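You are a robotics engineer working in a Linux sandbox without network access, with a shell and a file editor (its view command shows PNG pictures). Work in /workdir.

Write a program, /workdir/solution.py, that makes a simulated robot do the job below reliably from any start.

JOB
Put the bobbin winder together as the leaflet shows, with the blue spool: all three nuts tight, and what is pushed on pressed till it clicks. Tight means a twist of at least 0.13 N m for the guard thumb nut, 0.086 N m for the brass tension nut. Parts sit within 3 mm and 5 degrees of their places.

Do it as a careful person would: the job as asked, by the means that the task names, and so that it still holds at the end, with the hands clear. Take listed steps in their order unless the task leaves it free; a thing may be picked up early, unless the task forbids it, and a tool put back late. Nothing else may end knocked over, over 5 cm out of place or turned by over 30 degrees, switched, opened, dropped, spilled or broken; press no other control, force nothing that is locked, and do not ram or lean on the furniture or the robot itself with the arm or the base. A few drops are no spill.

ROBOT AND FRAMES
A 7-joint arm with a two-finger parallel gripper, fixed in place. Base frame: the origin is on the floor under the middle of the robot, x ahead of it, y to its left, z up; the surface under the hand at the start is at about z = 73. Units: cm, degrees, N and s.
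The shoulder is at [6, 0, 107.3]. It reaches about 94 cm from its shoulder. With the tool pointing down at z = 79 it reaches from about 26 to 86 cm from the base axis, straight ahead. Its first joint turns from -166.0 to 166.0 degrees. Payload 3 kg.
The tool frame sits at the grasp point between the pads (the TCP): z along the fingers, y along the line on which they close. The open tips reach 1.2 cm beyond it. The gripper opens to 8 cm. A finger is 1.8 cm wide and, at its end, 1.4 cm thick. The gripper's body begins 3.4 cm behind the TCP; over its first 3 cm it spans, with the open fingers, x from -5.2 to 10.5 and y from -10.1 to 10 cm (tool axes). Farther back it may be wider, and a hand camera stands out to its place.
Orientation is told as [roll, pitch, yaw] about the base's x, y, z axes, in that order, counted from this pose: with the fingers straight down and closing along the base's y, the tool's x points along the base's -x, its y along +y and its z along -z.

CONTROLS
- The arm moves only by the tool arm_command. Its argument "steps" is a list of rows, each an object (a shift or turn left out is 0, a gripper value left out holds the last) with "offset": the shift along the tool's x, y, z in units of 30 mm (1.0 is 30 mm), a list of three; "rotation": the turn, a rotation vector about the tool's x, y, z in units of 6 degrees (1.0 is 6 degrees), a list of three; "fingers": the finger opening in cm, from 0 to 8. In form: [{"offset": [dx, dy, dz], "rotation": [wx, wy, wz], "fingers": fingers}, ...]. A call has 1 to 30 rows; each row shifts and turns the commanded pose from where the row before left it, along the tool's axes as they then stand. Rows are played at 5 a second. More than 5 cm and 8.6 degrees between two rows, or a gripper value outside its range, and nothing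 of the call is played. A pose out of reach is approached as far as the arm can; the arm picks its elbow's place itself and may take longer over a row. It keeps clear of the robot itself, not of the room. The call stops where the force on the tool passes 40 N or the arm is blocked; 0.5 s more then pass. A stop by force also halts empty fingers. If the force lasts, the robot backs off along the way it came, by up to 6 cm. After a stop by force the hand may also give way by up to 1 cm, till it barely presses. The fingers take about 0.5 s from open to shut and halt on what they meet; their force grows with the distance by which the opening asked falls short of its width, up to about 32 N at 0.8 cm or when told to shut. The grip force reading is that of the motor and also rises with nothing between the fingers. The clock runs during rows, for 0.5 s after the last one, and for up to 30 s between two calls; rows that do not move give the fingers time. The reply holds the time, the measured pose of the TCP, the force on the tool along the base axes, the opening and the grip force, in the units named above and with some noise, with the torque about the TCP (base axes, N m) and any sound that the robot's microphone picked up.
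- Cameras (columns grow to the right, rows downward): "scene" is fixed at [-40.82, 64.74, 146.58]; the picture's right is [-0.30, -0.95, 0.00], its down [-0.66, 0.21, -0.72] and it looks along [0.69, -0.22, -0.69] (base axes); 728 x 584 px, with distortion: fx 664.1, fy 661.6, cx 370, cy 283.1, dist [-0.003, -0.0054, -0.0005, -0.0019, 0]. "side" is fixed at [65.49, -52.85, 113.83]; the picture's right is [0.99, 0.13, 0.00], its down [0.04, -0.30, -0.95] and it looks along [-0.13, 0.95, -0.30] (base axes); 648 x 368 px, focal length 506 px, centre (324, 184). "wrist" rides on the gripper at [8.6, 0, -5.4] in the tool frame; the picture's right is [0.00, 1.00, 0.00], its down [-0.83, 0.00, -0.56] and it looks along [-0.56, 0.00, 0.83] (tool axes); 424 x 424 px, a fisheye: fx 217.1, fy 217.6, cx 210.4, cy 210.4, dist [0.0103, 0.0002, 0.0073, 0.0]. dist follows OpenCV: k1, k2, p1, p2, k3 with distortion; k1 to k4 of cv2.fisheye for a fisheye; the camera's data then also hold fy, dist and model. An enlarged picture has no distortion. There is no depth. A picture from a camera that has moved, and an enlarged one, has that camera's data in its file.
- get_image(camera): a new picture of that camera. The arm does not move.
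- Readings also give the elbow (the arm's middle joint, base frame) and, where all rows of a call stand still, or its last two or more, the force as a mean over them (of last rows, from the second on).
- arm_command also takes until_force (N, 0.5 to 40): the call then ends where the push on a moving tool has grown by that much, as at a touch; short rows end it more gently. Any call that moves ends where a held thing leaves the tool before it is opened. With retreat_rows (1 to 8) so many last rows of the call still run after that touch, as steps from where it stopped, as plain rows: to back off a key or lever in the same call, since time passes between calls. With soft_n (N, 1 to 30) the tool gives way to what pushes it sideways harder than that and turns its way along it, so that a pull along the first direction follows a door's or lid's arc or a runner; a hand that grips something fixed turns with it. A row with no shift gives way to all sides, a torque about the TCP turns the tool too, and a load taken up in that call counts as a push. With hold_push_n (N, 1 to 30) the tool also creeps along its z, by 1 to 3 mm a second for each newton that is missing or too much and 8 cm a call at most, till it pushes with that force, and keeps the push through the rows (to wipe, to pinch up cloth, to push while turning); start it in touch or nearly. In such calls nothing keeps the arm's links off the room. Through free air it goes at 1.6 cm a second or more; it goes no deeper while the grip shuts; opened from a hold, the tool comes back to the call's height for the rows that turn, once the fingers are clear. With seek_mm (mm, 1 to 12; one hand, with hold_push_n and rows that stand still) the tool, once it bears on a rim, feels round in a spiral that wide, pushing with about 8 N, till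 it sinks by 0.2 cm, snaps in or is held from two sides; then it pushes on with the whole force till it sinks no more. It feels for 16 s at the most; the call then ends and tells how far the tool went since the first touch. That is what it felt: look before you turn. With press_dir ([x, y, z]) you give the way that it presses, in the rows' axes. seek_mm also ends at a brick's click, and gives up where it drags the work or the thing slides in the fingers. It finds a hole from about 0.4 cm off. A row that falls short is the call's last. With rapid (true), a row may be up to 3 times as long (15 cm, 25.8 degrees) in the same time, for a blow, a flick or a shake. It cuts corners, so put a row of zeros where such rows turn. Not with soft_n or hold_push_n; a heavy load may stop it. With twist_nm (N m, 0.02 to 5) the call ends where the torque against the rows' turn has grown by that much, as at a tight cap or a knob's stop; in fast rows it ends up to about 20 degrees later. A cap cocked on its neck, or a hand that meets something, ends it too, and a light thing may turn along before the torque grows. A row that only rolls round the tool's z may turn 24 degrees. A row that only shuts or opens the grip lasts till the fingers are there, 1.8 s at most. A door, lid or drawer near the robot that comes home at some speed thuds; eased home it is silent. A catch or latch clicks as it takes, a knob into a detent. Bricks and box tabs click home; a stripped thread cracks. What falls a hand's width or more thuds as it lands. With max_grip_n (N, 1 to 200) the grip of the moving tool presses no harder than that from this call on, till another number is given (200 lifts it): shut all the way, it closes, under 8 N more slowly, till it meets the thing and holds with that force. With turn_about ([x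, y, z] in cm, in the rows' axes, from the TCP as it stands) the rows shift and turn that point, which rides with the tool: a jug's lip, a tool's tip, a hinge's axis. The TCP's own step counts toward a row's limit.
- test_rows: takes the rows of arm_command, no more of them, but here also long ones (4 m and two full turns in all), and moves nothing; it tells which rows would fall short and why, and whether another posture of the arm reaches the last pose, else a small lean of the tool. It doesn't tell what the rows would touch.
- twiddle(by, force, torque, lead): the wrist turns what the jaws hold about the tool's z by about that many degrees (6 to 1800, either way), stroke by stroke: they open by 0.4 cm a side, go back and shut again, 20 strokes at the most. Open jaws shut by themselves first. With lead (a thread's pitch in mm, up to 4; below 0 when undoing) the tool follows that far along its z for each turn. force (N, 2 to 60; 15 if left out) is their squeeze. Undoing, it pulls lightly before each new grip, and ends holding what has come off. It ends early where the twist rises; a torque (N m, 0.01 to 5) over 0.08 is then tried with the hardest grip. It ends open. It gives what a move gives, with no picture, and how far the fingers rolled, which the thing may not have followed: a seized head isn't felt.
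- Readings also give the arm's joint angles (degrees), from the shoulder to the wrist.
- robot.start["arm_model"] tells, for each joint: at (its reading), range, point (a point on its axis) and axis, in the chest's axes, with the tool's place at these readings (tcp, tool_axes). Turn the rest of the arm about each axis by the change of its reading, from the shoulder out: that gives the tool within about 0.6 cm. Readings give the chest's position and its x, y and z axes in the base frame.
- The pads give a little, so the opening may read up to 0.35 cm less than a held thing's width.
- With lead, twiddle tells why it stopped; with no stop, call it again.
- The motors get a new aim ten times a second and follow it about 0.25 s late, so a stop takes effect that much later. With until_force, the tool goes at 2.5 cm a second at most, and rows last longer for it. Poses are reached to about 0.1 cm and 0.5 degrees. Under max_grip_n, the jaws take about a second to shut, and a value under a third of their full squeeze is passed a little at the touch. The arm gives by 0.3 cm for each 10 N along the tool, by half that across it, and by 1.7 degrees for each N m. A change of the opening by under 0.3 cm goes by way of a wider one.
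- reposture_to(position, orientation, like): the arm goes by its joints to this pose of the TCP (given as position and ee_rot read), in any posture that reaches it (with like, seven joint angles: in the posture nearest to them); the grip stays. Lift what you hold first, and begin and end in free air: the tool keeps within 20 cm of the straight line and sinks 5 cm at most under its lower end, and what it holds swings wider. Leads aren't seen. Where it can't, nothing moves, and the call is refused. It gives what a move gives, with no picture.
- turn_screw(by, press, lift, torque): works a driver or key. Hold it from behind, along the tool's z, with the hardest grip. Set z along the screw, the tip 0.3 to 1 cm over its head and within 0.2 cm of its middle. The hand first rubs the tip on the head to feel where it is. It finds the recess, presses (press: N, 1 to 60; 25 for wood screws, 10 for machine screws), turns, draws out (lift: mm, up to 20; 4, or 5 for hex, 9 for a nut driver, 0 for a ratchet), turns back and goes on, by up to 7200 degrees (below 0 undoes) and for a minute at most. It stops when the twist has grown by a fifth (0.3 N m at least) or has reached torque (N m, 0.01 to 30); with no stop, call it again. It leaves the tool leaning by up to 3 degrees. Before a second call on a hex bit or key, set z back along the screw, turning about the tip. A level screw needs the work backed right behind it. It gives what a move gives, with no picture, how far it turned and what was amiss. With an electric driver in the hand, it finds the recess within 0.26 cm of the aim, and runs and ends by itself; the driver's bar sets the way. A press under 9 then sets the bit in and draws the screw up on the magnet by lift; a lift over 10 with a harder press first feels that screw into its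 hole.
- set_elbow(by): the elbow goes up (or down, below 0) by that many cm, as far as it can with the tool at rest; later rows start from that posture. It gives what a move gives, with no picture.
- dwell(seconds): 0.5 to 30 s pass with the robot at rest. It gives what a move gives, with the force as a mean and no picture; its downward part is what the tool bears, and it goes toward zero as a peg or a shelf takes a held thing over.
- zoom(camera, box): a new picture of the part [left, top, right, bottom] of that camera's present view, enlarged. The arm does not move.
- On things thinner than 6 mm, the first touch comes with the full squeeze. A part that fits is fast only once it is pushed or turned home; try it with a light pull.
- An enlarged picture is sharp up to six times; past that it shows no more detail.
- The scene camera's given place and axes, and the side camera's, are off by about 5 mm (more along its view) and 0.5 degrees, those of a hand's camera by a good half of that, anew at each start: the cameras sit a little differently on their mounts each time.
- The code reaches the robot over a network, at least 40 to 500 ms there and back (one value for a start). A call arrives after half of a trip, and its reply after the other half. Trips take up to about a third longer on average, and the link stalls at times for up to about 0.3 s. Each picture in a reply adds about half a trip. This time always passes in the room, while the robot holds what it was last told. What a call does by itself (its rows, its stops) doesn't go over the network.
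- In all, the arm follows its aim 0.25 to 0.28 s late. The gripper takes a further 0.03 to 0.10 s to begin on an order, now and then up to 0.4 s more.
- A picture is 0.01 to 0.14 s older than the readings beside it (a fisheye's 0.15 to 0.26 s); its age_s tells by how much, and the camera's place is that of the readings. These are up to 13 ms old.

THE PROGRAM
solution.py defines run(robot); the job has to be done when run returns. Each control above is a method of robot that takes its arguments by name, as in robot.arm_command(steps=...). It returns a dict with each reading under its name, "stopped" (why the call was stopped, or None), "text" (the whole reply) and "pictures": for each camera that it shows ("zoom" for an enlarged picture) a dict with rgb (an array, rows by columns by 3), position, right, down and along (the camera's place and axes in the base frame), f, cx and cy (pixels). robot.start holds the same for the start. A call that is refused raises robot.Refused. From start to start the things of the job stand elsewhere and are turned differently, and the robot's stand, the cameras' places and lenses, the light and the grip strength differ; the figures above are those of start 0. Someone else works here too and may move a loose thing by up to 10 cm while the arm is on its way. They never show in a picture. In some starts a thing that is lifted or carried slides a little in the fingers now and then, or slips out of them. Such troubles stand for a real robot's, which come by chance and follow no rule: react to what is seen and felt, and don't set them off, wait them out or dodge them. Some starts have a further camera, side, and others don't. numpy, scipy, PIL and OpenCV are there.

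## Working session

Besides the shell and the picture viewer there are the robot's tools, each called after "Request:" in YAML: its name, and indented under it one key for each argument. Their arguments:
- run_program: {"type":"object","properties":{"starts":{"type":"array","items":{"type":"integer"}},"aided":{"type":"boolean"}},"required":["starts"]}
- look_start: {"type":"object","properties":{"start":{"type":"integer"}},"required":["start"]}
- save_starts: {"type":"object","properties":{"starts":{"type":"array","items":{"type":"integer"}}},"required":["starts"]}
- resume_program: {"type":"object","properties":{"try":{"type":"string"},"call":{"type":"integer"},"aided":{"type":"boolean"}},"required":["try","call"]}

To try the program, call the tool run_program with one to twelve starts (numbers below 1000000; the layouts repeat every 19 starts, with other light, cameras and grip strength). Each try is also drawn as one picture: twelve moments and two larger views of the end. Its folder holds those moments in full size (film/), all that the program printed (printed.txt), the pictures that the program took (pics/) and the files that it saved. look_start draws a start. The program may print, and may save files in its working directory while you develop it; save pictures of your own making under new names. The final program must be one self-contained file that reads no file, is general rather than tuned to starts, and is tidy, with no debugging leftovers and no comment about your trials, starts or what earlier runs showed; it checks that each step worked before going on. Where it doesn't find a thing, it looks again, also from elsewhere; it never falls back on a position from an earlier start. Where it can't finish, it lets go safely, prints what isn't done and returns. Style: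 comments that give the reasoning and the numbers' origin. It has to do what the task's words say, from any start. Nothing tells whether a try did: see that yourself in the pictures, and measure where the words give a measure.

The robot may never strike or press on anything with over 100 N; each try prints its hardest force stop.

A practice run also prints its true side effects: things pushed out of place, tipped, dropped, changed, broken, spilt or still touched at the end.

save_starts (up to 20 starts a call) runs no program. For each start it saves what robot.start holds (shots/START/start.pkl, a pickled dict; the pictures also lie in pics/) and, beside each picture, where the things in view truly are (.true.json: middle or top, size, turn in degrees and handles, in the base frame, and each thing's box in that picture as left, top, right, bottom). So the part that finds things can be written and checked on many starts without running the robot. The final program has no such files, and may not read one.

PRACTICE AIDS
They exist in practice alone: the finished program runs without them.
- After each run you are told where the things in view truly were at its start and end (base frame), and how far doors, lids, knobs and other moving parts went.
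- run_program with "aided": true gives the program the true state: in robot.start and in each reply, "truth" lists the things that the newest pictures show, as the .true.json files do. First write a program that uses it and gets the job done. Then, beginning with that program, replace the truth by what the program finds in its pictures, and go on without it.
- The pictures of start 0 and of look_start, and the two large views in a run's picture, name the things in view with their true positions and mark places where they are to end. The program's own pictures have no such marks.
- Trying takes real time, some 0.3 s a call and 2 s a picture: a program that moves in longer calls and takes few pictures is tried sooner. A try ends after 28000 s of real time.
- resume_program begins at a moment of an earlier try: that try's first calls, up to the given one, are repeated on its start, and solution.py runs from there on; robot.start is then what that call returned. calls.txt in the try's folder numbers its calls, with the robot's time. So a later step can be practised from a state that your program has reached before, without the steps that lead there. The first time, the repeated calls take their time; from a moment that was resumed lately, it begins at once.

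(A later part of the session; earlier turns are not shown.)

Request:
run_program:
  starts: [100,101,102,103,104,105,106,107]

```text
start 100: the program ran to its end; ended at 1397 s after 796 calls; force stops 0; side effects: none; picture: runs/024_start100/film.png
truly, at the start (base frame, cm): bobbin winder body middle [53.6, 30.2, 77.1], turned -89.0 degrees; drive wheel middle [41.5, 19.5, 74.9], turned 22.0 degrees; wheel guard middle [61.7, 9.1, 74.7], turned 22.0 degrees; tension disc middle [40.9, 53.8, 74.8], turned -94.0 degrees; tension disc middle [41.3, 59.8, 74.8], turned -94.0 degrees; tension spring middle [66.3, 62.5, 74.5], turned -16.0 degrees; felt pad middle [51.1, 63.1, 74.8], turned -94.0 degrees; tall blue spool middle [65.9, 55.6, 76.4], turned -141.0 degrees; motor pulley middle [51.9, -11.5, 74.4], turned -176.0 degrees; guard thumb nut middle [62.5, -14.9, 73.6], turned -175.0 degrees; guard thumb nut middle [57.8, -1.9, 74.4], turned -58.0 degrees; empty bobbin middle [39.2, 34.6, 73.5], turned -35.0 degrees; speed knob middle [74.2, -8.0, 73.9], turned -131.0 degrees; thread guide post middle [62.8, -4.2, 74.4], turned -117.0 degrees; brass tension nut middle [59.5, 62.5, 74.4], turned 135.0 degrees; spool pin middle [50.4, 54.1, 78.6], turned -94.0 degrees
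truly, at the end (base frame, cm): bobbin winder body middle [53.5, 30.1, 77.1], turned -89.0 degrees; drive wheel middle [56.6, 24.0, 79.3], turned 22.0 degrees; wheel guard middle [56.6, 25.0, 78.1], turned -89.0 degrees; tension disc middle [49.3, 36.1, 78.2], turned -123.0 degrees; tension disc middle [49.3, 36.0, 78.6], turned -112.0 degrees; tension spring middle [49.3, 36.1, 79.5], turned -70.0 degrees; felt pad middle [56.4, 38.6, 79.7], turned -93.0 degrees; tall blue spool middle [56.4, 38.7, 82.5], turned -110.0 degrees; motor pulley middle [56.5, 27.6, 78.0], turned -113.0 degrees; guard thumb nut middle [56.6, 19.9, 79.7], turned 154.0 degrees; guard thumb nut middle [56.5, 30.1, 79.7], turned -60.0 degrees; empty bobbin middle [56.6, 24.0, 80.6], turned 26.0 degrees; speed knob middle [49.4, 22.5, 78.3], turned -73.0 degrees; thread guide post middle [49.0, 29.5, 79.7], turned 92.0 degrees; brass tension nut middle [49.2, 36.0, 80.8], turned 96.0 degrees; spool pin middle [56.5, 38.7, 81.9], turned -110.0 degrees
The bobbin winder is put together.

start 101: the program ran to its end; ended at 1400 s after 702 calls; force stops 0; side effects: none; picture: runs/024_start101/film.png
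truly, at the start (base frame, cm): bobbin winder body middle [52.5, 44.1, 77.1], turned -48.0 degrees; drive wheel middle [47.7, 28.2, 74.9], turned -170.0 degrees; wheel guard middle [83.7, 30.0, 74.5], turned 73.0 degrees; tension disc middle [28.5, 46.2, 74.8], turned -45.0 degrees; tension disc middle [24.3, 50.4, 74.8], turned -45.0 degrees; tension spring middle [35.4, 62.2, 74.5], turned 49.0 degrees; felt pad middle [28.1, 60.0, 74.8], turned -45.0 degrees; tall blue spool middle [33.1, 48.6, 76.4], turned 55.0 degrees; motor pulley middle [58.8, 25.1, 73.6], turned 75.0 degrees; guard thumb nut middle [59.1, 13.1, 74.4], turned 178.0 degrees; guard thumb nut middle [67.3, 44.6, 73.6], turned 24.0 degrees; empty bobbin middle [60.5, 17.9, 74.3], turned -125.0 degrees; speed knob middle [87.3, 9.5, 74.7], turned -141.0 degrees; thread guide post middle [75.2, 9.2, 74.4], turned -176.0 degrees; brass tension nut middle [18.3, 47.3, 73.6], turned -157.0 degrees; spool pin middle [34.5, 53.6, 78.6], turned -45.0 degrees
truly, at the end (base frame, cm): bobbin winder body middle [52.5, 44.0, 77.1], turned -49.0 degrees; drive wheel middle [58.7, 41.4, 79.3], turned -158.0 degrees; wheel guard middle [58.1, 42.1, 78.1], turned -49.0 degrees; tension disc middle [45.4, 45.6, 78.2], turned -145.0 degrees; tension disc middle [45.4, 45.7, 78.6], turned -78.0 degrees; tension spring middle [45.3, 45.7, 79.5], turned 32.0 degrees; felt pad middle [49.1, 52.4, 79.7], turned -64.0 degrees; tall blue spool middle [49.1, 52.3, 82.5], turned 37.0 degrees; motor pulley middle [56.4, 44.1, 78.0], turned 132.0 degrees; guard thumb nut middle [61.5, 38.3, 79.7], turned 174.0 degrees; guard thumb nut middle [54.7, 46.0, 79.7], turned 16.0 degrees; empty bobbin middle [58.7, 41.4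, 80.6], turned -99.0 degrees; speed knob middle [54.3, 35.6, 78.3], turned -99.0 degrees; thread guide post middle [49.4, 40.6, 79.7], turned 131.0 degrees; brass tension nut middle [45.4, 45.7, 80.8], turned -139.0 degrees; spool pin middle [49.1, 52.4, 81.9], turned -48.0 degrees
The bobbin winder is put together.

start 102: the program ran to its end; ended at 1392 s after 838 calls; force stops 0; side effects: none; picture: runs/024_start102/film.png
truly, at the start (base frame, cm): bobbin winder body middle [38.2, 39.5, 77.1], turned 31.0 degrees; drive wheel middle [68.6, 29.3, 75.7], turned -156.0 degrees; wheel guard middle [78.3, 9.9, 73.9], turned 43.0 degrees; tension disc middle [14.7, 52.3, 74.8], turned -45.0 degrees; tension disc middle [10.4, 56.6, 74.8], turned -45.0 degrees; tension spring middle [37.1, 81.2, 73.7], turned 1.0 degrees; felt pad middle [14.3, 66.1, 74.8], turned -45.0 degrees; tall blue spool middle [35.8, 72.5, 74.7], turned 138.0 degrees; motor pulley middle [58.9, 20.6, 74.4], turned 159.0 degrees; guard thumb nut middle [56.4, 30.0, 74.4], turned 131.0 degrees; guard thumb nut middle [63.4, -1.3, 73.6], turned 74.0 degrees; empty bobbin middle [61.4, 33.2, 74.3], turned -29.0 degrees; speed knob middle [75.1, 23.9, 74.7], turned -112.0 degrees; thread guide post middle [55.8, 37.1, 74.4], turned -89.0 degrees; brass tension nut middle [17.5, 69.7, 74.4], turned 40.0 degrees; spool pin middle [20.7, 59.8, 78.6], turned -45.0 degrees
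truly, at the end (base frame, cm): bobbin winder body middle [38.2, 39.4, 77.1], turned 31.0 degrees; drive wheel middle [41.8, 45.1, 79.3], turned -141.0 degrees; wheel guard middle [41.1, 44.6, 78.1], turned 31.0 degrees; tension disc middle [35.2, 32.7, 78.6], turned -103.0 degrees; felt pad middle [29.5, 37.5, 79.7], turned -59.0 degrees; tall blue spool middle [29.5, 37.5, 82.5], turned 60.0 degrees; motor pulley middle [38.8, 43.3, 78.0], turned 130.0 degrees; guard thumb nut middle [36.7, 42.0, 79.7], turned 153.0 degrees; guard thumb nut middle [45.4, 47.3, 79.7], turned 68.0 degrees; empty bobbin middle [41.8, 45.1, 80.6], turned -29.0 degrees; speed knob middle [46.8, 39.7, 78.3], turned -52.0 degrees; thread guide post middle [41.0, 35.8, 79.7], turned -149.0 degrees; brass tension nut middle [35.3, 32.7, 80.8], turned 58.0 degrees; spool pin middle [29.4, 37.5, 81.9], turned -59.0 degrees; spool cap middle [29.5, 37.5, 85.9], turned 86.0 degrees; bobbin winder parts board middle [15.0, 66.8, 74.1], turned -45.0 degrees
The bobbin winder is put together.

start 103: the program ran to its end; ended at 1426 s after 740 calls; force stops 0; side effects: none; picture: runs/024_start103/film.png
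truly, at the start (base frame, cm): bobbin winder body middle [43.0, 42.2, 77.1], turned -136.0 degrees; drive wheel middle [47.8, 24.6, 75.7], turned 62.0 degrees; wheel guard middle [84.0, 25.7, 73.9], turned 64.0 degrees; tension disc middle [14.6, 53.5, 74.8], turned -45.0 degrees; tension disc middle [10.3, 57.7, 74.8], turned -45.0 degrees; tension spring middle [22.9, 36.7, 73.7], turned -53.0 degrees; felt pad middle [14.1, 67.3, 74.8], turned -45.0 degrees; tall blue spool middle [33.1, 67.8, 76.4], turned 20.0 degrees; motor pulley middle [21.2, 46.9, 73.6], turned 45.0 degrees; guard thumb nut middle [24.0, 43.9, 73.6], turned -100.0 degrees; guard thumb nut middle [33.9, 56.2, 73.6], turned -117.0 degrees; empty bobbin middle [73.3, 43.0, 73.5], turned 81.0 degrees; speed knob middle [69.2, 16.4, 74.7], turned 65.0 degrees; thread guide post middle [55.0, 31.3, 74.4], turned -174.0 degrees; brass tension nut middle [-2.4, 68.8, 74.4], turned -9.0 degrees; spool pin middle [20.5, 61.0, 78.6], turned -45.0 degrees
truly, at the end (base frame, cm): bobbin winder body middle [42.9, 42.2, 77.1], turned -136.0 degrees; drive wheel middle [40.6, 35.8, 79.3], turned 76.0 degrees; wheel guard middle [41.3, 36.5, 78.1], turned -136.0 degrees; tension disc middle [44.4, 49.3, 78.2], turned -84.0 degrees; tension disc middle [44.4, 49.3, 78.6], turned -91.0 degrees; tension spring middle [44.4, 49.4, 79.5], turned -99.0 degrees; felt pad middle [51.1, 45.9, 79.7], turned -76.0 degrees; tall blue spool middle [51.2, 45.9, 82.5], turned -11.0 degrees; motor pulley middle [43.2, 38.3, 78.0], turned -26.0 degrees; guard thumb nut middle [37.6, 32.9, 79.7], turned -170.0 degrees; guard thumb nut middle [45.0, 40.0, 79.7], turned -163.0 degrees; empty bobbin middle [40.6,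 35.8, 80.6], turned 79.0 degrees; speed knob middle [34.6, 40.0, 78.3], turned 93.0 degrees; thread guide post middle [39.5, 45.1, 79.7], turned 44.0 degrees; brass tension nut middle [44.4, 49.3, 80.8], turned -64.0 degrees; spool pin middle [51.2, 45.9, 81.9], turned -76.0 degrees
The bobbin winder is put together.

start 104: the program ran to its end; ended at 1327 s after 738 calls; force stops 0; side effects: none; picture: runs/024_start104/film.png
truly, at the start (base frame, cm): bobbin winder body middle [49.7, 44.2, 77.1], turned 49.0 degrees; drive wheel middle [85.1, 16.8, 75.7], turned -161.0 degrees; wheel guard middle [75.7, 7.6, 74.7], turned -99.0 degrees; tension disc middle [28.5, 53.2, 74.8], turned -45.0 degrees; tension disc middle [24.3, 57.5, 74.8], turned -45.0 degrees; tension spring middle [20.2, 67.0, 74.5], turned 95.0 degrees; felt pad middle [28.1, 67.0, 74.8], turned -45.0 degrees; tall blue spool middle [25.7, 74.7, 76.4], turned -112.0 degrees; motor pulley middle [72.7, 38.2, 74.4], turned -108.0 degrees; guard thumb nut middle [70.0, 28.6, 74.4], turned 97.0 degrees; guard thumb nut middle [66.4, 19.7, 74.4], turned 168.0 degrees; empty bobbin middle [51.5, 29.0, 73.5], turned -69.0 degrees; speed knob middle [63.3, 37.9, 73.9], turned 4.0 degrees; thread guide post middle [86.4, 29.0, 74.4], turned -44.0 degrees; brass tension nut middle [11.1, 78.5, 73.6], turned -44.0 degrees; spool pin middle [34.5, 60.7, 78.6], turned -45.0 degrees
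truly, at the end (base frame, cm): bobbin winder body middle [49.6, 44.1, 77.1], turned 49.0 degrees; drive wheel middle [51.4, 50.6, 79.3], turned -97.0 degrees; wheel guard middle [50.7, 49.9, 78.1], turned 49.0 degrees; tension disc middle [48.7, 36.8, 78.2], turned -78.0 degrees; tension disc middle [48.7, 36.8, 78.6], turned -102.0 degrees; tension spring middle [48.8, 36.9, 79.5], turned 67.0 degrees; felt pad middle [41.8, 39.7, 79.7], turned -56.0 degrees; tall blue spool middle [41.8, 39.8, 82.5], turned -168.0 degrees; motor pulley middle [49.0, 47.9, 78.0], turned -134.0 degrees; guard thumb nut middle [47.3, 46.1, 79.7], turned 82.0 degrees; guard thumb nut middle [54.0, 53.8, 79.7], turned 139.0 degrees; empty bobbin middle [51.4, 50.6, 80.6], turned -95.0 degrees; speed knob middle [57.7, 47.0, 78.3], turned -21.0 degrees; thread guide post middle [53.3, 41.5, 79.7], turned -131.0 degrees; brass tension nut middle [48.8, 36.8, 80.8], turned -127.0 degrees; spool pin middle [41.7, 39.8, 81.9], turned -55.0 degrees
The bobbin winder is put together.

start 105: the program ran to its end; ended at 1361 s after 773 calls; force stops 0; side effects: none; picture: runs/024_start105/film.png
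truly, at the start (base frame, cm): bobbin winder body middle [44.2, 35.2, 77.1], turned -139.0 degrees; drive wheel middle [59.2, 15.0, 75.7], turned -102.0 degrees; wheel guard middle [83.8, 17.0, 74.4], turned -97.0 degrees; tension disc middle [19.9, 47.9, 74.8], turned -42.0 degrees; tension disc middle [15.5, 51.9, 74.8], turned -42.0 degrees; tension spring middle [30.4, 40.0, 73.7], turned -138.0 degrees; felt pad middle [19.0, 61.7, 74.8], turned -42.0 degrees; tall blue spool middle [2.9, 81.1, 75.6], turned -20.0 degrees; motor pulley middle [71.5, 12.7, 74.4], turned 96.0 degrees; guard thumb nut middle [29.0, 44.6, 73.6], turned 95.0 degrees; guard thumb nut middle [71.6, 29.6, 74.4], turned 32.0 degrees; empty bobbin middle [48.9, 24.3, 74.3], turned 114.0 degrees; speed knob middle [78.8, 2.9, 73.9], turned 156.0 degrees; thread guide post middle [66.3, 6.3, 74.4], turned -11.0 degrees; brass tension nut middle [30.8, 63.2, 74.4], turned -38.0 degrees; spool pin middle [25.6, 55.6, 78.6], turned -42.0 degrees
truly, at the end (base frame, cm): bobbin winder body middle [44.1, 35.2, 77.1], turned -138.0 degrees; drive wheel middle [41.5, 28.9, 79.3], turned -76.0 degrees; wheel guard middle [42.2, 29.5, 78.1], turned -139.0 degrees; tension disc middle [45.8, 42.2, 78.2], turned -82.0 degrees; tension disc middle [45.8, 42.3, 78.6], turned -91.0 degrees; tension spring middle [45.8, 42.3, 79.5], turned 155.0 degrees; felt pad middle [52.4, 38.5, 79.7], turned -77.0 degrees; tall blue spool middle [52.4, 38.5, 82.5], turned -68.0 degrees; motor pulley middle [44.2, 31.3, 78.0], turned 76.0 degrees; guard thumb nut middle [46.0, 32.9, 79.7], turned 40.0 degrees; guard thumb nut middle [38.4, 26.1, 79.7], turned 18.0 degrees; empty bobbin middle [41.5, 28.9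, 80.6], turned 80.0 degrees; speed knob middle [35.7, 33.3, 78.3], turned -162.0 degrees; thread guide post middle [40.7, 38.2, 79.7], turned 41.0 degrees; brass tension nut middle [45.8, 42.3, 80.8], turned -79.0 degrees; spool pin middle [52.4, 38.5, 81.9], turned -78.0 degrees
The bobbin winder is put together.

start 106: the program ran to its end; ended at 3417 s after 1863 calls; force stops 0; side effects: none; picture: runs/024_start106/film.png
truly, at the start (base frame, cm): bobbin winder body middle [60.1, 44.0, 77.1], turned 121.0 degrees; drive wheel middle [59.7, 18.1, 74.9], turned 13.0 degrees; wheel guard middle [89.2, 26.0, 74.7], turned 81.0 degrees; tension disc middle [35.6, 46.2, 74.8], turned -45.0 degrees; tension disc middle [31.3, 50.4, 74.8], turned -45.0 degrees; tension spring middle [24.5, 48.9, 73.7], turned -46.0 degrees; felt pad middle [35.2, 60.0, 74.8], turned -45.0 degrees; tall blue spool middle [41.0, 36.0, 75.6], turned 23.0 degrees; motor pulley middle [44.7, 31.7, 73.6], turned 93.0 degrees; guard thumb nut middle [74.7, 34.6, 73.6], turned 108.0 degrees; guard thumb nut middle [53.0, 24.8, 73.6], turned 53.0 degrees; empty bobbin middle [93.8, -0.6, 73.5], turned 91.0 degrees; speed knob middle [74.2, 15.4, 74.7], turned 103.0 degrees; thread guide post middle [90.5, 13.2, 74.4], turned 30.0 degrees; brass tension nut middle [23.0, 63.9, 74.4], turned 120.0 degrees; spool pin middle [41.6, 53.6, 78.6], turned -45.0 degrees
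truly, at the end (base frame, cm): bobbin winder body middle [60.1, 44.0, 77.1], turned 120.0 degrees; drive wheel middle [54.5, 47.7, 79.3], turned 43.0 degrees; wheel guard middle [54.9, 46.8, 78.1], turned 121.0 degrees; tension disc middle [66.7, 41.0, 78.2], turned -43.0 degrees; tension disc middle [66.7, 41.0, 78.6], turned 92.0 degrees; tension spring middle [66.7, 40.9, 79.5], turned 96.0 degrees; felt pad middle [35.2, 60.0, 74.8], turned -45.0 degrees; tall blue spool middle [41.0, 36.0, 75.6], turned 23.0 degrees; guard thumb nut middle [52.3, 51.2, 79.7], turned 115.0 degrees; guard thumb nut middle [57.5, 42.4, 79.7], turned 40.0 degrees; empty bobbin middle [54.5, 47.7, 80.6], turned 41.0 degrees; speed knob middle [59.9, 52.6, 78.3], turned 134.0 degrees; thread guide post middle [63.7, 46.7, 79.7], turned 120.0 degrees; brass tension nut middle [66.7, 40.9, 80.8], turned 1.0 degrees; spool pin middle [41.6, 53.6, 78.6], turned -45.0 degrees; spool cap middle [49.1, 69.0, 74.4], turned 82.0 degrees
Stopped because the nut does not get tight. Not fitted: brass nut, spool pin, felt pad, blue spool, spool cap.

start 107: the program ran to its end; ended at 1301 s after 740 calls; force stops 0; side effects: none; picture: runs/024_start107/film.png
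truly, at the start (base frame, cm): bobbin winder body middle [38.1, 40.2, 77.1], turned 158.0 degrees; drive wheel middle [71.0, 3.3, 74.9], turned -47.0 degrees; wheel guard middle [46.3, 11.1, 74.7], turned -14.0 degrees; tension disc middle [14.4, 46.2, 74.8], turned -45.0 degrees; tension disc middle [10.1, 50.4, 74.8], turned -45.0 degrees; tension spring middle [0.3, 54.9, 74.5], turned -50.0 degrees; felt pad middle [14.0, 60.0, 74.8], turned -45.0 degrees; tall blue spool middle [-7.3, 64.2, 75.6], turned -163.0 degrees; motor pulley middle [66.9, -1.4, 73.6], turned -14.0 degrees; guard thumb nut middle [83.0, 12.6, 73.6], turned -87.0 degrees; guard thumb nut middle [53.3, 24.5, 74.4], turned 99.0 degrees; empty bobbin middle [66.5, 10.5, 74.3], turned -99.0 degrees; speed knob middle [70.4, 21.6, 74.7], turned 18.0 degrees; thread guide post middle [65.2, 17.1, 74.4], turned -179.0 degrees; brass tension nut middle [0.6, 62.6, 74.4], turned 4.0 degrees; spool pin middle [20.4, 53.6, 78.6], turned -45.0 degrees
truly, at the end (base frame, cm): bobbin winder body middle [38.0, 40.2, 77.1], turned 158.0 degrees; drive wheel middle [31.3, 39.6, 79.3], turned 6.0 degrees; wheel guard middle [32.1, 39.2, 78.1], turned 158.0 degrees; tension disc middle [45.1, 41.8, 78.2], turned -51.0 degrees; tension disc middle [45.2, 41.8, 78.6], turned -66.0 degrees; tension spring middle [45.1, 41.8, 79.5], turned -87.0 degrees; felt pad middle [44.8, 34.2, 79.7], turned -82.0 degrees; tall blue spool middle [44.8, 34.2, 82.5], turned 131.0 degrees; motor pulley middle [34.6, 38.3, 78.0], turned 91.0 degrees; guard thumb nut middle [27.4, 41.1, 79.7], turned -68.0 degrees; guard thumb nut middle [36.9, 37.4, 79.7], turned 88.0 degrees; empty bobbin middle [31.3, 39.6, 80.6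], turned -46.0 degrees; speed knob middle [32.6, 46.8, 78.3], turned 73.0 degrees; thread guide post middle [39.2, 44.5, 79.7], turned -22.0 degrees; brass tension nut middle [45.1, 41.9, 80.8], turned -52.0 degrees; spool pin middle [44.8, 34.2, 81.9], turned -81.0 degrees
The bobbin winder is put together.
```

```bash
cd /workdir && python3 dev/digest.py 024 | cut -c1-220 | head -120
```

```text
== 024_start100
   [3 thumb nut call 156] STUCK the fingers missed the thumb nut
   [5 guide post call 351] MOVE guide post [64.99 -5.3  74.44] tilt 89.5 yaw -117.1 r 59.22 (1.25, 3.5) (False, (242), 62, 0, 0, 0) [49.11 29.63 77.3 ] tilt 0.0 yaw -89.7
       MEASURE guide post [65.01 -5.28 74.44] tilt 89.5 yaw -114.7 moved [0.02 0.02 0.  ] 0.47
       NOTE close guide post [48.99 29.58 77.3 ] tilt 0.0 yaw -89.1 [0.72, 0.7]
       NOTE post off by 0.94
   [6 speed knob call 409] HOLD speed knob [-0.16  0.01  0.3 ] [ 1.1  -1.71  0.  ] 0.77
   [9 tension disc call 486] HOLD tension disc [ 0.01  0.01 -0.03] [-3.71  0.55  0.  ] 0.92
   [10 spring call 512] MOVE spring [66.31 62.44 73.85] tilt 0.8 yaw 91.5 r 86.81 (0.0, 1.4) (True, (150), 25, 0, 0, 0) [46.64 56.83 73.85] tilt 0.8 yaw 28.8
   [11 brass nut call 573] TIGHTEN [0.03, 0.06, 0.08, 0.05, 0.07, -0.12, 0.16, 0.13, 0.27]
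   [12 spool pin call 657] NOTE close spool pin [56.39 38.6  77.39] tilt 0.5 yaw 75.4 [0.82, 0.83]
   [15 spool cap call 744] MOVE spool cap [58.9  48.03 73.47] tilt 18.5 yaw 89.0 r 71.45 (0.3, 1.6) (False, (-184), -45, 0, 0, 0) [42.65 44.82 73.05] tilt 0.0 yaw -71.2
   end: 15 spool cap call 744 | #794 t=1397 The bobbin winder is put together.
== 024_start101
   [5 guide post call 321] MOVE guide post [75.36  6.81 74.49] tilt 90.5 yaw 3.9 r 69.69 (1.25, 3.5) (False, (183), 62, 0, 0, 0) [49.55 40.63 77.33] tilt 0.0 yaw -48.4
       NOTE close guide post [49.48 40.63 77.33] tilt 0.0 yaw -48.6 [0.84, 0.67]
       NOTE post off by -0.09
   [8 tension disc call 427] HOLD tension disc [-0.04 -0.04 -0.05] [ 5.47 -1.58 -0.02] 0.93
   [12 spool pin call 584] NOTE close spool pin [49.11 52.3  77.4 ] tilt 0.3 yaw 101.5 [0.78, 0.86]
   end: 15 spool cap call 671 | #701 t=1400 The bobbin winder is put together.
== 024_start102
   [4 thumb nut call 240] STUCK the fingers missed the thumb nut
       #275 t=517 F [-0.5, 1.2, -0.1] gap 0.01 28.1 ['heard: thud', 'stopped in row 17: the held thing left the tool; the commanded pose is now the measured one']
       THREAD the hand did not arrive (stopped in row 17: the held thing left the tool; the commanded pose is now the measured one)
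       STUCK the hand did not arrive (stopped in row 17: the held thing left the tool; the commanded pose is now the measured one)
   [5 guide post call 369] MOVE guide post [58.25 37.18 74.46] tilt 89.8 yaw -89.1 r 64.13 (1.25, 3.5) (True, (-269), 0, 0, 0, 0) [57.57 31.11 74.44] tilt 89.8 yaw -58.9
       MOVE guide post [57.62 31.01 74.44] tilt 89.4 yaw 120.9 r 60.22 (1.25, 3.5) (False, (-238), -62, 0, 0, 0) [41.05 35.87 77.3 ] tilt 0.0 yaw 31.3
       HOLD guide post [-0.27  0.02  0.27] [ 0.21 -1.22  0.39] 0.75
       NOTE close guide post [41.03 35.85 77.33] tilt 0.0 yaw 31.4 [0.73, 0.75]
       NOTE post off by 0.26
   [7 bobbin call 480] SEAT bobbin [-0.07  0.01  0.14] 0.01 0.92
   [10 spring call 557] MOVE spring [37.15 81.3  73.06] tilt 0.8 yaw 90.3 r 87.06 (0.0, 1.4) (False, (315), -35, 0, 0, 0) [30.09 55.36 73.05] tilt 0.0 yaw 47.0
   [12 spool pin call 700] NOTE close spool pin [29.43 37.53 77.41] tilt 0.6 yaw 106.1 [0.88, 0.86]
   [13 felt pad call 735] HOLD felt pad [-0.06 -0.05 -0.09] [3.53 0.21 0.02] 0.87
   [14 blue spool call 760] MOVE blue spool [37.61 74.44 74.74] tilt 89.5 yaw 138.0 r 80.87 (0.2, 5.0) (False, (-41), 45, 0, 0, 0) [30.09 55.36 73.05] tilt 0.0 yaw 47.0
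   end: 15 spool cap call 806 | #836 t=1392 The bobbin winder is put together.
== 024_start103
   [5 guide post call 323] MOVE guide post [55.23 28.85 74.58] tilt 91.2 yaw -175.2 r 57.06 (1.25, 3.5) (True, (184), 0, 0, 0, 0) [57.61 33.04 74.57] tilt 91.2 yaw -71.8
       MOVE guide post [57.48 32.99 74.47] tilt 89.3 yaw 108.2 r 61.14 (1.25, 3.5) (False, (-71), 62, 0, 0, 0) [39.48 45.05 77.35] tilt 0.0 yaw -136.5
       NOTE close guide post [39.49 45.   77.4 ] tilt 0.0 yaw -136.1 [0.79, 0.67]
       NOTE post off by 0.39
   [12 spool pin call 621] NOTE close spool pin [51.17 45.83 77.44] tilt 0.1 yaw 88.6 [0.83, 0.83]
   end: 15 spool cap call 708 | #738 t=1425 The bobbin winder is put together.
== 024_start104
   [4 thumb nut call 249] MEASURE thumb nut [66.38 19.71 73.82] tilt 0.0 yaw 89.0 moved [ 0.01 -0.03  0.  ] 0.19
       RECOGNISE 0.0 None
       STUCK the thumb nut is not where it was
   [5 guide post call 350] MOVE guide post [88.12 30.66 74.4 ] tilt 89.6 yaw 76.8 r 87.66 (1.25, 3.5) (False, (-230), -62, 0, 0, 0) [53.46 41.62 77.27] tilt 0.0 yaw 49.3
       HOLD guide post [-0.72 -0.01  0.54] [ 0.11 -3.96  0.2 ] 0.8
       NOTE close guide post [53.38 41.58 77.29] tilt 0.0 yaw 49.5 [0.8, 0.65]
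       NOTE post off by 0.26
   [12 spool pin call 617] HOLD spool pin [0.08 0.01 0.11] [ 0.23 -4.01  0.  ] 0.82
       SEAT spool pin [ 0.03 -0.02  0.14] -0.01 0.73
       NOTE close spool pin [41.74 39.71 77.35] tilt 1.2 yaw 93.9 [0.8, 0.49]
   end: 15 spool cap call 707 | #737 t=1327 The bobbin winder is put together.
== 024_start105
   [3 thumb nut call 163] TIGHTEN [-0.04, 0.02, -0.04, -0.04, 0.05, 0.05, 0.13, 0.11, 0.21, 0.23, 0.37]
   [5 guide post call 328] MOVE guide post [66.85  8.7  74.42] tilt 90.1 yaw -11.4 r 61.47 (1.25, 3.5) (False, (-191), -62, 0, 0, 0) [40.88 38.21 77.26] tilt 0.0 yaw -139.0
       STUCK the guide post did not click
       NOTE close guide post [40.74 38.16 77.38] tilt 0.0 yaw 41.8 [0.76, 0.67]
       NOTE post off by 0.55
   [7 bobbin call 443] SEAT bobbin [-0.05  0.    0.14] 0.0 0.91
   [11 brass nut call 547] TIGHTEN [0.05, 0.06, -0.08, 0.02, 0.08, 0.11, 0.12, 0.15, 0.27]
   [12 spool pin call 633] NOTE close spool pin [52.41 38.56 77.4 ] tilt 0.4 yaw 86.3 [0.77, 0.86]
   [15 spool cap call 722] MOVE spool cap [ 7.74 53.43 73.79] tilt 28.0 yaw 94.3 r 53.46 (0.3, 1.6) (False, (-222), -25, 0, 0, 0) [ 7.16 61.45 73.81] tilt 0.0 yaw -92.5
   end: 15 spool cap call 722 | #773 t=1361 The bobbin winder is put together.
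== 024_start106
   [2 wheel guard call 135] MOVE wheel guard [89.19 25.96 73.82] tilt 0.3 yaw 81.2 r 87.15 (0.0, 1.9) (True, (-8), -35, -5, 0, -15) [77.31  9.59 73.88] tilt 0.3 yaw 52.7
   [3 thumb nut call 193] MEASURE thumb nut [74.64 34.64 73.05] tilt 0.0 yaw 90.4 moved [ 0.02  0.03 -0.  ] 0.13
       RECOGNISE 0.0 None
       STUCK the thumb nut is not where it was
   [4 thumb nut call 295] TIGHTEN [0.12, 0.09, 0.07, 0.19, 0.2, 0.4]
   [5 guide post call 376] MOVE guide post [89.03 15.1  74.45] tilt 90.1 yaw 34.3 r 84.39 (1.25, 3.5) (True, (-145), -35, 0, 0, 60) [79.54 10.52 74.45] tilt 90.1 yaw -67.3
       MEASURE guide post [89.28 15.24 74.47] tilt 90.7 yaw -20.2 moved [0.25 0.14 0.02] 0.48
       STUCK the guide post lies otherwise than it seemed to
       MOVE guide post [89.28 15.24 74.47] tilt 90.7 yaw -20.2 r 84.66 (1.25, 3.5) (True, (29), -35, 0, 0, -60) [79.54 10.52 74.49] tilt 90.7 yaw -116.8
       MEASURE guide post [89.16 15.16 74.47] tilt 90.4 yaw -147.6 moved [-0.12 -0.08 -0.  ] 0.49
       STUCK the guide post lies otherwise than it seemed to
       MOVE guide post [89.16 15.16 74.47] tilt 90.4 yaw -147.6 r 84.53 (1.25, 3.5) (True, (32), 25, 0, 0.5, 60) [78.78 11.51 74.47] tilt 90.4 yaw 142.4
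       STUCK the guide post cannot be brought to its place as it is held
       MOVE guide post [76.62 11.36 74.45] tilt 89.8 yaw 22.9 r 71.53 (1.25, 3.5) (True, (-157), 0, 0, 0, 0) [78.29  8.47 74.44] tilt 89.8 yaw -83.3
       MOVE guide post [78.35  8.51 74.41] tilt 89.4 yaw -83.5 r 72.85 (1.25, 3.5) (False, (-263), -53, 0, 0, 0) [63.71 46.69 77.3 ] tilt 0.0 yaw 120.4
       THREAD the guide post sits otherwise in the fingers than it should
       THREAD the guide post cannot be brought to its place as it is held
       THREAD the guide post cannot be brought to its place as it is held
       STUCK the guide post cannot be brought to its place as it is held
       STUCK there is no way to take the guide post as it lies
       HOLD guide post [-0.27 -0.01  0.14] [0.05 1.64 0.  ] 0.77
       NOTE close guide post [63.67 46.7  77.36] tilt 0.0 yaw 120.0 [0.72, 0.73]
       NOTE post off by -0.43
   [7 bobbin call 564] MOVE bobbin [93.82 -0.55 73.08] tilt 0.5 yaw 91.0 r 87.82 (0.0, 1.1) (False, (255), -35, 0, 0, 0) [77.25  3.93 73.85] tilt 0.0 yaw 84.4
   [8 tension disc call 609] HOLD tension disc [-0.57  0.03  0.44] [-3.09  5.63 -0.02] 0.81
       SEAT tension disc [ 0.    0.01 -0.12] -0.0 0.35
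       STUCK the tension disc is not on its pin
       NOTE close tension disc [66.72 40.85 78.03] tilt 3.0 yaw 121.1 [0.3, 0.31]
   [11 brass nut call 731] #745 t=1424 F [-0.7, -0.3, -0.3] gap 0.0 26.6 ['stopped in row 7: the held thing left the tool; the commanded pose is now the measured one']
       THREAD the hand did not arrive (stopped in row 7: the held thing left the tool; the commanded pose is now the measured one)
       STUCK the hand did not arrive (stopped in row 7: the held thing left the tool; the commanded pose is now the measured one)
       HOLD brass nut [-0.13  0.05  0.59] [-0.12 -0.73 -0.  ] 0.75
       STUCK the nut does not get tight
       STUCK the nut does not get tight
       STUCK the nut does not get tight
       STUCK the nut does not get tight
       STUCK the nut does not get tight
       STUCK the nut does not get tight
       STUCK the nut does not get tight
       STUCK the nut does not get tight
       STUCK the nut does not get tight
       STUCK the nut does not get tight
       STUCK the nut does not get tight
       STUCK the nut does not get tight
       STUCK the nut does not get tight
   end: 11 brass nut call 731 | #1858 t=3415 Stopped because the nut does not get tight. Not fitted: brass nut, spool pin, felt pad, blue spool, spool cap.
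== 024_start107
   [5 guide post call 346] MOVE guide post [65.19 14.7  74.53] tilt 90.7 yaw 0.3 r 60.99 (1.25, 3.5) (False, (179), 62, 0, 0, 0) [39.24 44.52 77.34] tilt 0.0 yaw 158.2
       MEASURE guide post [65.2  14.69 74.55] tilt 91.1 yaw 2.5 moved [ 0.   -0.01  0.02] 0.48
       MEASURE guide post [65.22 14.72 74.53] tilt 90.8 yaw 3.5 moved [ 0.02  0.02 -0.02] 0.42
       RECOGNISE 0.56 [64.89 19.5  74.47] tilt 89.6 yaw 38.6
       STUCK the guide post lies otherwise than it seemed to
       MOVE guide post [64.89 19.5  74.47] tilt 89.6 yaw 38.6 r 62.03 (1.25, 3.5) (False, (-178), -62, 0, 0, 0) [39.24 44.52 77.34] tilt 0.0 yaw 158.2
```

```bash
cd /workdir && cat src/l_job.py
```

```text
# ----------------------------------------------------------------------------------------------
# The job.
# ----------------------------------------------------------------------------------------------

PITCH = 0.1         # the nuts' lead: they sink 0.62 cm in 6.2 turns
ATTEMPTS = 14       # for each step, counting the times that a part is set down for a better grip


class Fitter(Hands):

    def press(self, home):
        """Pushes harder and harder till the part clicks; the snaps take 3 to 14 N. Returns the last push."""
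        last = 0.0
        for force in (4.0, 7.0, 10.0, 13.0, 16.0, 20.0):
            for _ in range(4):
                if self.arm.clicked:
                    return last
                before, last = self.height(home), force
                self.push(home, force, soft_n=2.0)
                if before - self.height(home) < 0.12:
                    break
        return last

    def free_twists(self, nut, home):
        """The ends of the widest turn that the hand has room for over a nut."""
        hand = np.vstack([HAND, finger_skin(nut.kind.width + RELEASE) - 0.3 * Z])
        twists = np.arange(-100, 191, 10)
        free = [self.room.clearance(self.over(nut, home, twist, 0.0)(hand), [nut], 0.5) > 0.25 for twist in twists]
        runs = [[twist for twist, _ in run] for room, run in itertools.groupby(zip(twists, free), lambda t: t[1]) if room]
        widest = max(runs, key=len, default=[0])
        if widest[-1] - widest[0] < 80:
            raise Stuck('there is no room to turn the nut')
        return widest[0], widest[-1]

    @staticmethod
    def over(nut, home, twist, height):
        return hand_pose(home(Z * (height + nut.kind.tips + TIP)), azimuth(home.p) + twist)

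    def screw(self, nut, home, torque):
        """Runs a nut down stroke by stroke, with the hand centred on the stud, and tightens it."""
        arm, (last, first) = self.arm, self.free_twists(nut, home)
        height = max(0.0, home.local(nut.pose.p)[2] - 0.1)

        def twist():
            return wrap(arm.tool.yaw - 180 - azimuth(home.p), (first + last) / 2)

        def regrip():
            arm.follow([], nut.kind.width + RELEASE, rest=1)
            arm.line(self.over(nut, home, twist(), height))
            arm.roll(twist() - first)
            self.ease(self.over(nut, home, first, height), rest=1)
            arm.shut(1)
            if abs(arm.gap - nut.kind.width) > 0.55:
                raise Stuck('the nut is not on its stud')

        turned = 0.0
        while turned < 10 * 360:
            regrip()
            stopped = arm.roll(first - last, twist_nm=0.05)
            log('STROKE', turned, twist(), height, arm.reading['wrist_torque'], stopped)
            turned += max(first - twist(), 30.0)
            height = max(0.0, height - PITCH * (first - twist()) / 360)
            if stopped and twist() - last < 80:
                regrip()
            if stopped and self.tighten(torque):
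                break
        else:
            raise Stuck('the nut does not get tight')
        arm.follow([], nut.kind.width + RELEASE, rest=2)

    def tighten(self, torque):
        """Turns on in steps of 5 degrees, each worth about 0.04 N m, till the wrist has felt well over the
        torque asked for. One reading scatters by 0.04 N m, so means are taken. Weak fingers slip before
        that, and then the hardest that they turned counts. Says False if the nut still runs free."""
        felt, hardest = [], 0.0
        while len(felt) < (16 if hardest > 0.05 else 10) and hardest < torque + 0.07:
            self.arm.roll(5.0)
            felt.append(self.arm.reading['wrist_torque'][2])
            hardest = max(hardest, sum(felt[-3:]) / 3)
        log('TIGHTEN', felt)
        return hardest >= torque + 0.07 or np.convolve(felt, np.ones(5) / 5).max() > torque + 0.02

    def see_seat(self, thing, step, home):
        """How far a part that was let go stands above its seat. Raises Stuck if it isn't on its pin at all."""
        shape = thing.shape
        TAG[0] = 'seat'
        view = self.look(home(shape.middle), shape.size + 1.2, [thing])
        starts = [home.shifted(home.axis * height) for height in np.arange(0, step.depth + step.short + 0.2, 0.3)]
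        mark, pose = best_fit([view], shape, starts, (0.03, 0.03, 1.0, 1e-3, 1e-3, 20.0), 0.2)
        log('SEAT', thing.kind.name, home.local(pose.p), wrap(pose.yaw - home.yaw), mark)
        thing.pose, thing.lost = pose, mark < SEEN or home.local(pose.p)[2] < -0.25     # that is the part under it
        if thing.lost:
            raise Stuck(f'the {thing.kind.name} is not on its pin')
        return home.local(pose.p)[2]

    def see_closely(self, thing, height, half, starts, freedom):
        """Measures a part on the winder from two sides, by pictures round the point at a height on its
        axis. Returns their agreement."""
        point, views = thing.pose(Z * height), []
        for twist in (0, 90):
            self.face(point, 18.0, twist, skip=[thing])
            TAG[0] = 'close'
            views.append(self.look(point, half, [thing]))
        thing.pose = best_fit(views, thing.shape, starts, freedom, 0.2)[1]
        log('NOTE close', thing.kind.name, desc(thing.pose), [round(agreement([v], thing.shape, thing.pose)[0], 2) for v in views])
        return np.mean([agreement([view], thing.shape, thing.pose)[0] for view in views])

    def seek_on_pin(self, thing, step):
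        """A part that is lost near its pin may have fallen onto it, where the search takes it for a fitting."""
        last, home, length = thing.pose, self.room.body * step.seat, step.depth + step.short
        starts = [home.shifted(Z * height) for height in np.arange(0, length, 0.3)]
        starts += [starts[-1].turned(15 * heading(a)) for a in range(0, 360, 60)]       # cocked on the pin's tip
        thing.pose = home
        with contextlib.suppress(NoRoom):
            mark = self.see_closely(thing, thing.shape.middle[2] + length / 2, thing.shape.size + length / 2 + 0.5,
                                    starts, (0.1, 0.1, 1.0, 3.0, 3.0, 20.0))
            thing.lost = mark < 0.53 or thing.pose.p[2] < home.p[2] - 0.25      # the bare fittings give up to 0.46
        if thing.lost:
            thing.pose = last

    def square(self, post, home, tool):
        """Turns the post in its hole till its eye faces as the leaflet shows. `tool` is where it was let go."""
        arm = self.arm
        for tries_left in (3, 2, 1, 0):
            self.see_closely(post, 3.3, 2.5, [post.pose.turned(Z * by) for by in (0, -6, 6)], (0.1, 0.1, 0.1, 1e-3, 1e-3, 20.0))
            wrong = wrap(post.pose.yaw - self.room.body.yaw, 0.0, 180.0)
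            log('NOTE post off by', wrong)
            if abs(wrong) < 2.0 or not tries_left:
                return
            self.go(tool.shifted(Z * 4.5), post.width + 1.6)
            self.ease(tool, rest=1)
            arm.shut(1)
            arm.line(arm.aim.turned(-Z * wrong, home.p), twist_nm=0.2, rest=2)
            self.push(home, 4.0, 4, soft_n=2.0)
            arm.follow([], post.width + RELEASE, rest=2)
            self.ease(tool.shifted(Z * 4.5), 1.5)
            post.pose = post.pose.turned(-Z * wrong)

    def mount(self, step):
        arm, thing = self.arm, self.held
        arm.clicked = False
        home = self.thread(seat(self.room, step), step.caught, 0.0 if step.short else -0.3)
        if not step.clicks and (step.torque or self.height(home) > 0.25):
            self.push(home, 4.0, soft_n=2.0)
        self.let_go(self.press(home) if step.clicks else 0.0)
        thing.fast = arm.clicked
        self.finish(thing, step, home * Pose(-Z * step.short))

    def screw_on(self, nut, step):
        """Goes back to a nut whose thread has caught."""
        home = self.room.body * step.seat
        tool = self.over(nut, home, self.free_twists(nut, home)[1], home.local(nut.pose.p)[2])
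        self.go(tool.shifted(Z * 4.5), nut.kind.width + RELEASE)
        self.ease(tool, rest=1)
        self.finish(nut, step, home)

    def finish(self, thing, step, home):
        """With the fingers open round a part on its pin: tightens a nut, backs off and checks the result."""
        if step.torque:
            self.screw(thing, home, step.torque)
            thing.fast = True
        tool = self.arm.aim
        self.ease(tool.shifted(Z * 4.5), 1.5, rest=4)
        if abs(self.see_seat(thing, step, home)) > 0.2:
            raise Stuck(f'the {thing.kind.name} is not down on its seat')
        if step.clicks and not thing.fast:
            if thing.kind.reversible:   # it slid home without a snap, which it only has at its foot
                thing.pose, thing.either_way = thing.flipped(), False
            raise Stuck(f'the {thing.kind.name} did not click')
        if thing.shape is POST:
            self.square(thing, home, tool)
        if thing.shape is SPOOL_PIN:    # three parts go over its tip, 9 cm up, so its lean matters
            self.see_closely(thing, 4.7, 5.0, [thing.pose], (0.3, 0.3, 0.1, 3.0, 3.0, 1e-3))
        self.room.fix(thing, step)

    def within_range(self, move):
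        """Whether the robot itself finds the poses of a move."""
        legs = self.route(move.tool.shifted(Z * 10))
        onward = arc(move.tool.shifted(Z * 10), move.there.shifted(Z * 8))
        return legs is not None and self.arm.reaches([*sum(legs, []), move.tool]) and \
            self.arm.reaches([*sum(legs, [])[3::4], *onward[3::4], move.there])

    def seated(self, thing, step, within=0.2):
        """Whether a part that is out of the fingers sits on its seat, or `within` some cm of it."""
        home, symmetry = self.room.body * step.seat, thing.kind.symmetry
        tilt = min(thing.pose.tilt, 180 - thing.pose.tilt) if thing.kind.reversible else thing.pose.tilt
        return (norm(thing.middle - home(thing.shape.middle)) < within and tilt < 15 * within
                and not (symmetry and abs(wrap(thing.pose.yaw - home.yaw, 0.0, 360 / symmetry)) > 3.0))

    def do(self, step):
        regripped = baffled = False
        for attempts_left in range(ATTEMPTS)[::-1]:
            try:
                lost = [thing for thing in self.room.loose if thing.kind is step.kind and thing.lost and thing.pose is not None]
                if lost:
                    self.check_body()
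                for thing in lost:
                    if norm(flat(thing.middle - self.room.body(step.seat.p))) < 8.0:
                        self.seek_on_pin(thing, step)
                thing = self.find(step.kind)
                if self.seated(thing, step) and (thing.fast or not (step.clicks or step.torque)):
                    return self.room.fix(thing, step)
                if step.torque and self.seated(thing, step, 0.45):      # a pull would lift the winder
                    return self.screw_on(thing, step)
                move = best_move(self.room, thing, step, regripped, self.within_range)
                if move is None:
                    if baffled:
                        self.nudge(thing)
                    baffled, thing.lost = True, True        # so that it is looked at afresh
                    raise Stuck(f'there is no way to take the {step.kind.name} as it lies')
                log('MOVE', step.kind.name, desc(move.pose), 'r', radius(move.pose.p), move.grip.way.band, tuple(move.grip)[1:], move.place and desc(move.place.pose))
                self.pick(thing, move)
                if move.place is None:
                    return self.mount(step)
                self.set_down(move.place, move.grip.rough)
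                regripped, thing.lost = True, move.grip.rough
            except Stuck as why:
                log('STUCK', why)
                self.recover()
                if isinstance(why, Missing) or not attempts_left:
                    raise
        raise Stuck(f'the {step.kind.name} never came to lie so that it could be fitted')

    def recover(self):
        """Leaves the hand empty and off the work after an attempt that failed."""
        arm, thing = self.arm, self.held
        arm.follow([], rest=3)
        if self.dropped():
            self.let_go()
            thing.lost, thing.either_way = True, thing.kind.reversible
        elif thing:
            self.put_aside()
        elif arm.reading['grip_force'] > 5.0:
            arm.follow([], arm.gap + 1.0, rest=2)

    def park(self):
        """Takes the hand up and back from the table."""
        direction = azimuth(self.arm.tool.p)
        self.go(hand_pose(flat(SHOULDER) + 50 * heading(direction) + Z * (self.room.level + 32), direction), 8.0)


def run(robot):
    fitter, done = Fitter(robot), 0
    try:
        fitter.survey()
        for step in STEPS:
            save_state(fitter, done)
            fitter.do(step)
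            done += 1
        print('The bobbin winder is put together.')
    except Stuck as why:
        print(f'Stopped because {why}. Not fitted: ' + ', '.join(step.kind.name for step in STEPS[done:]) + '.')
    with contextlib.suppress(Stuck):
        fitter.park()
```

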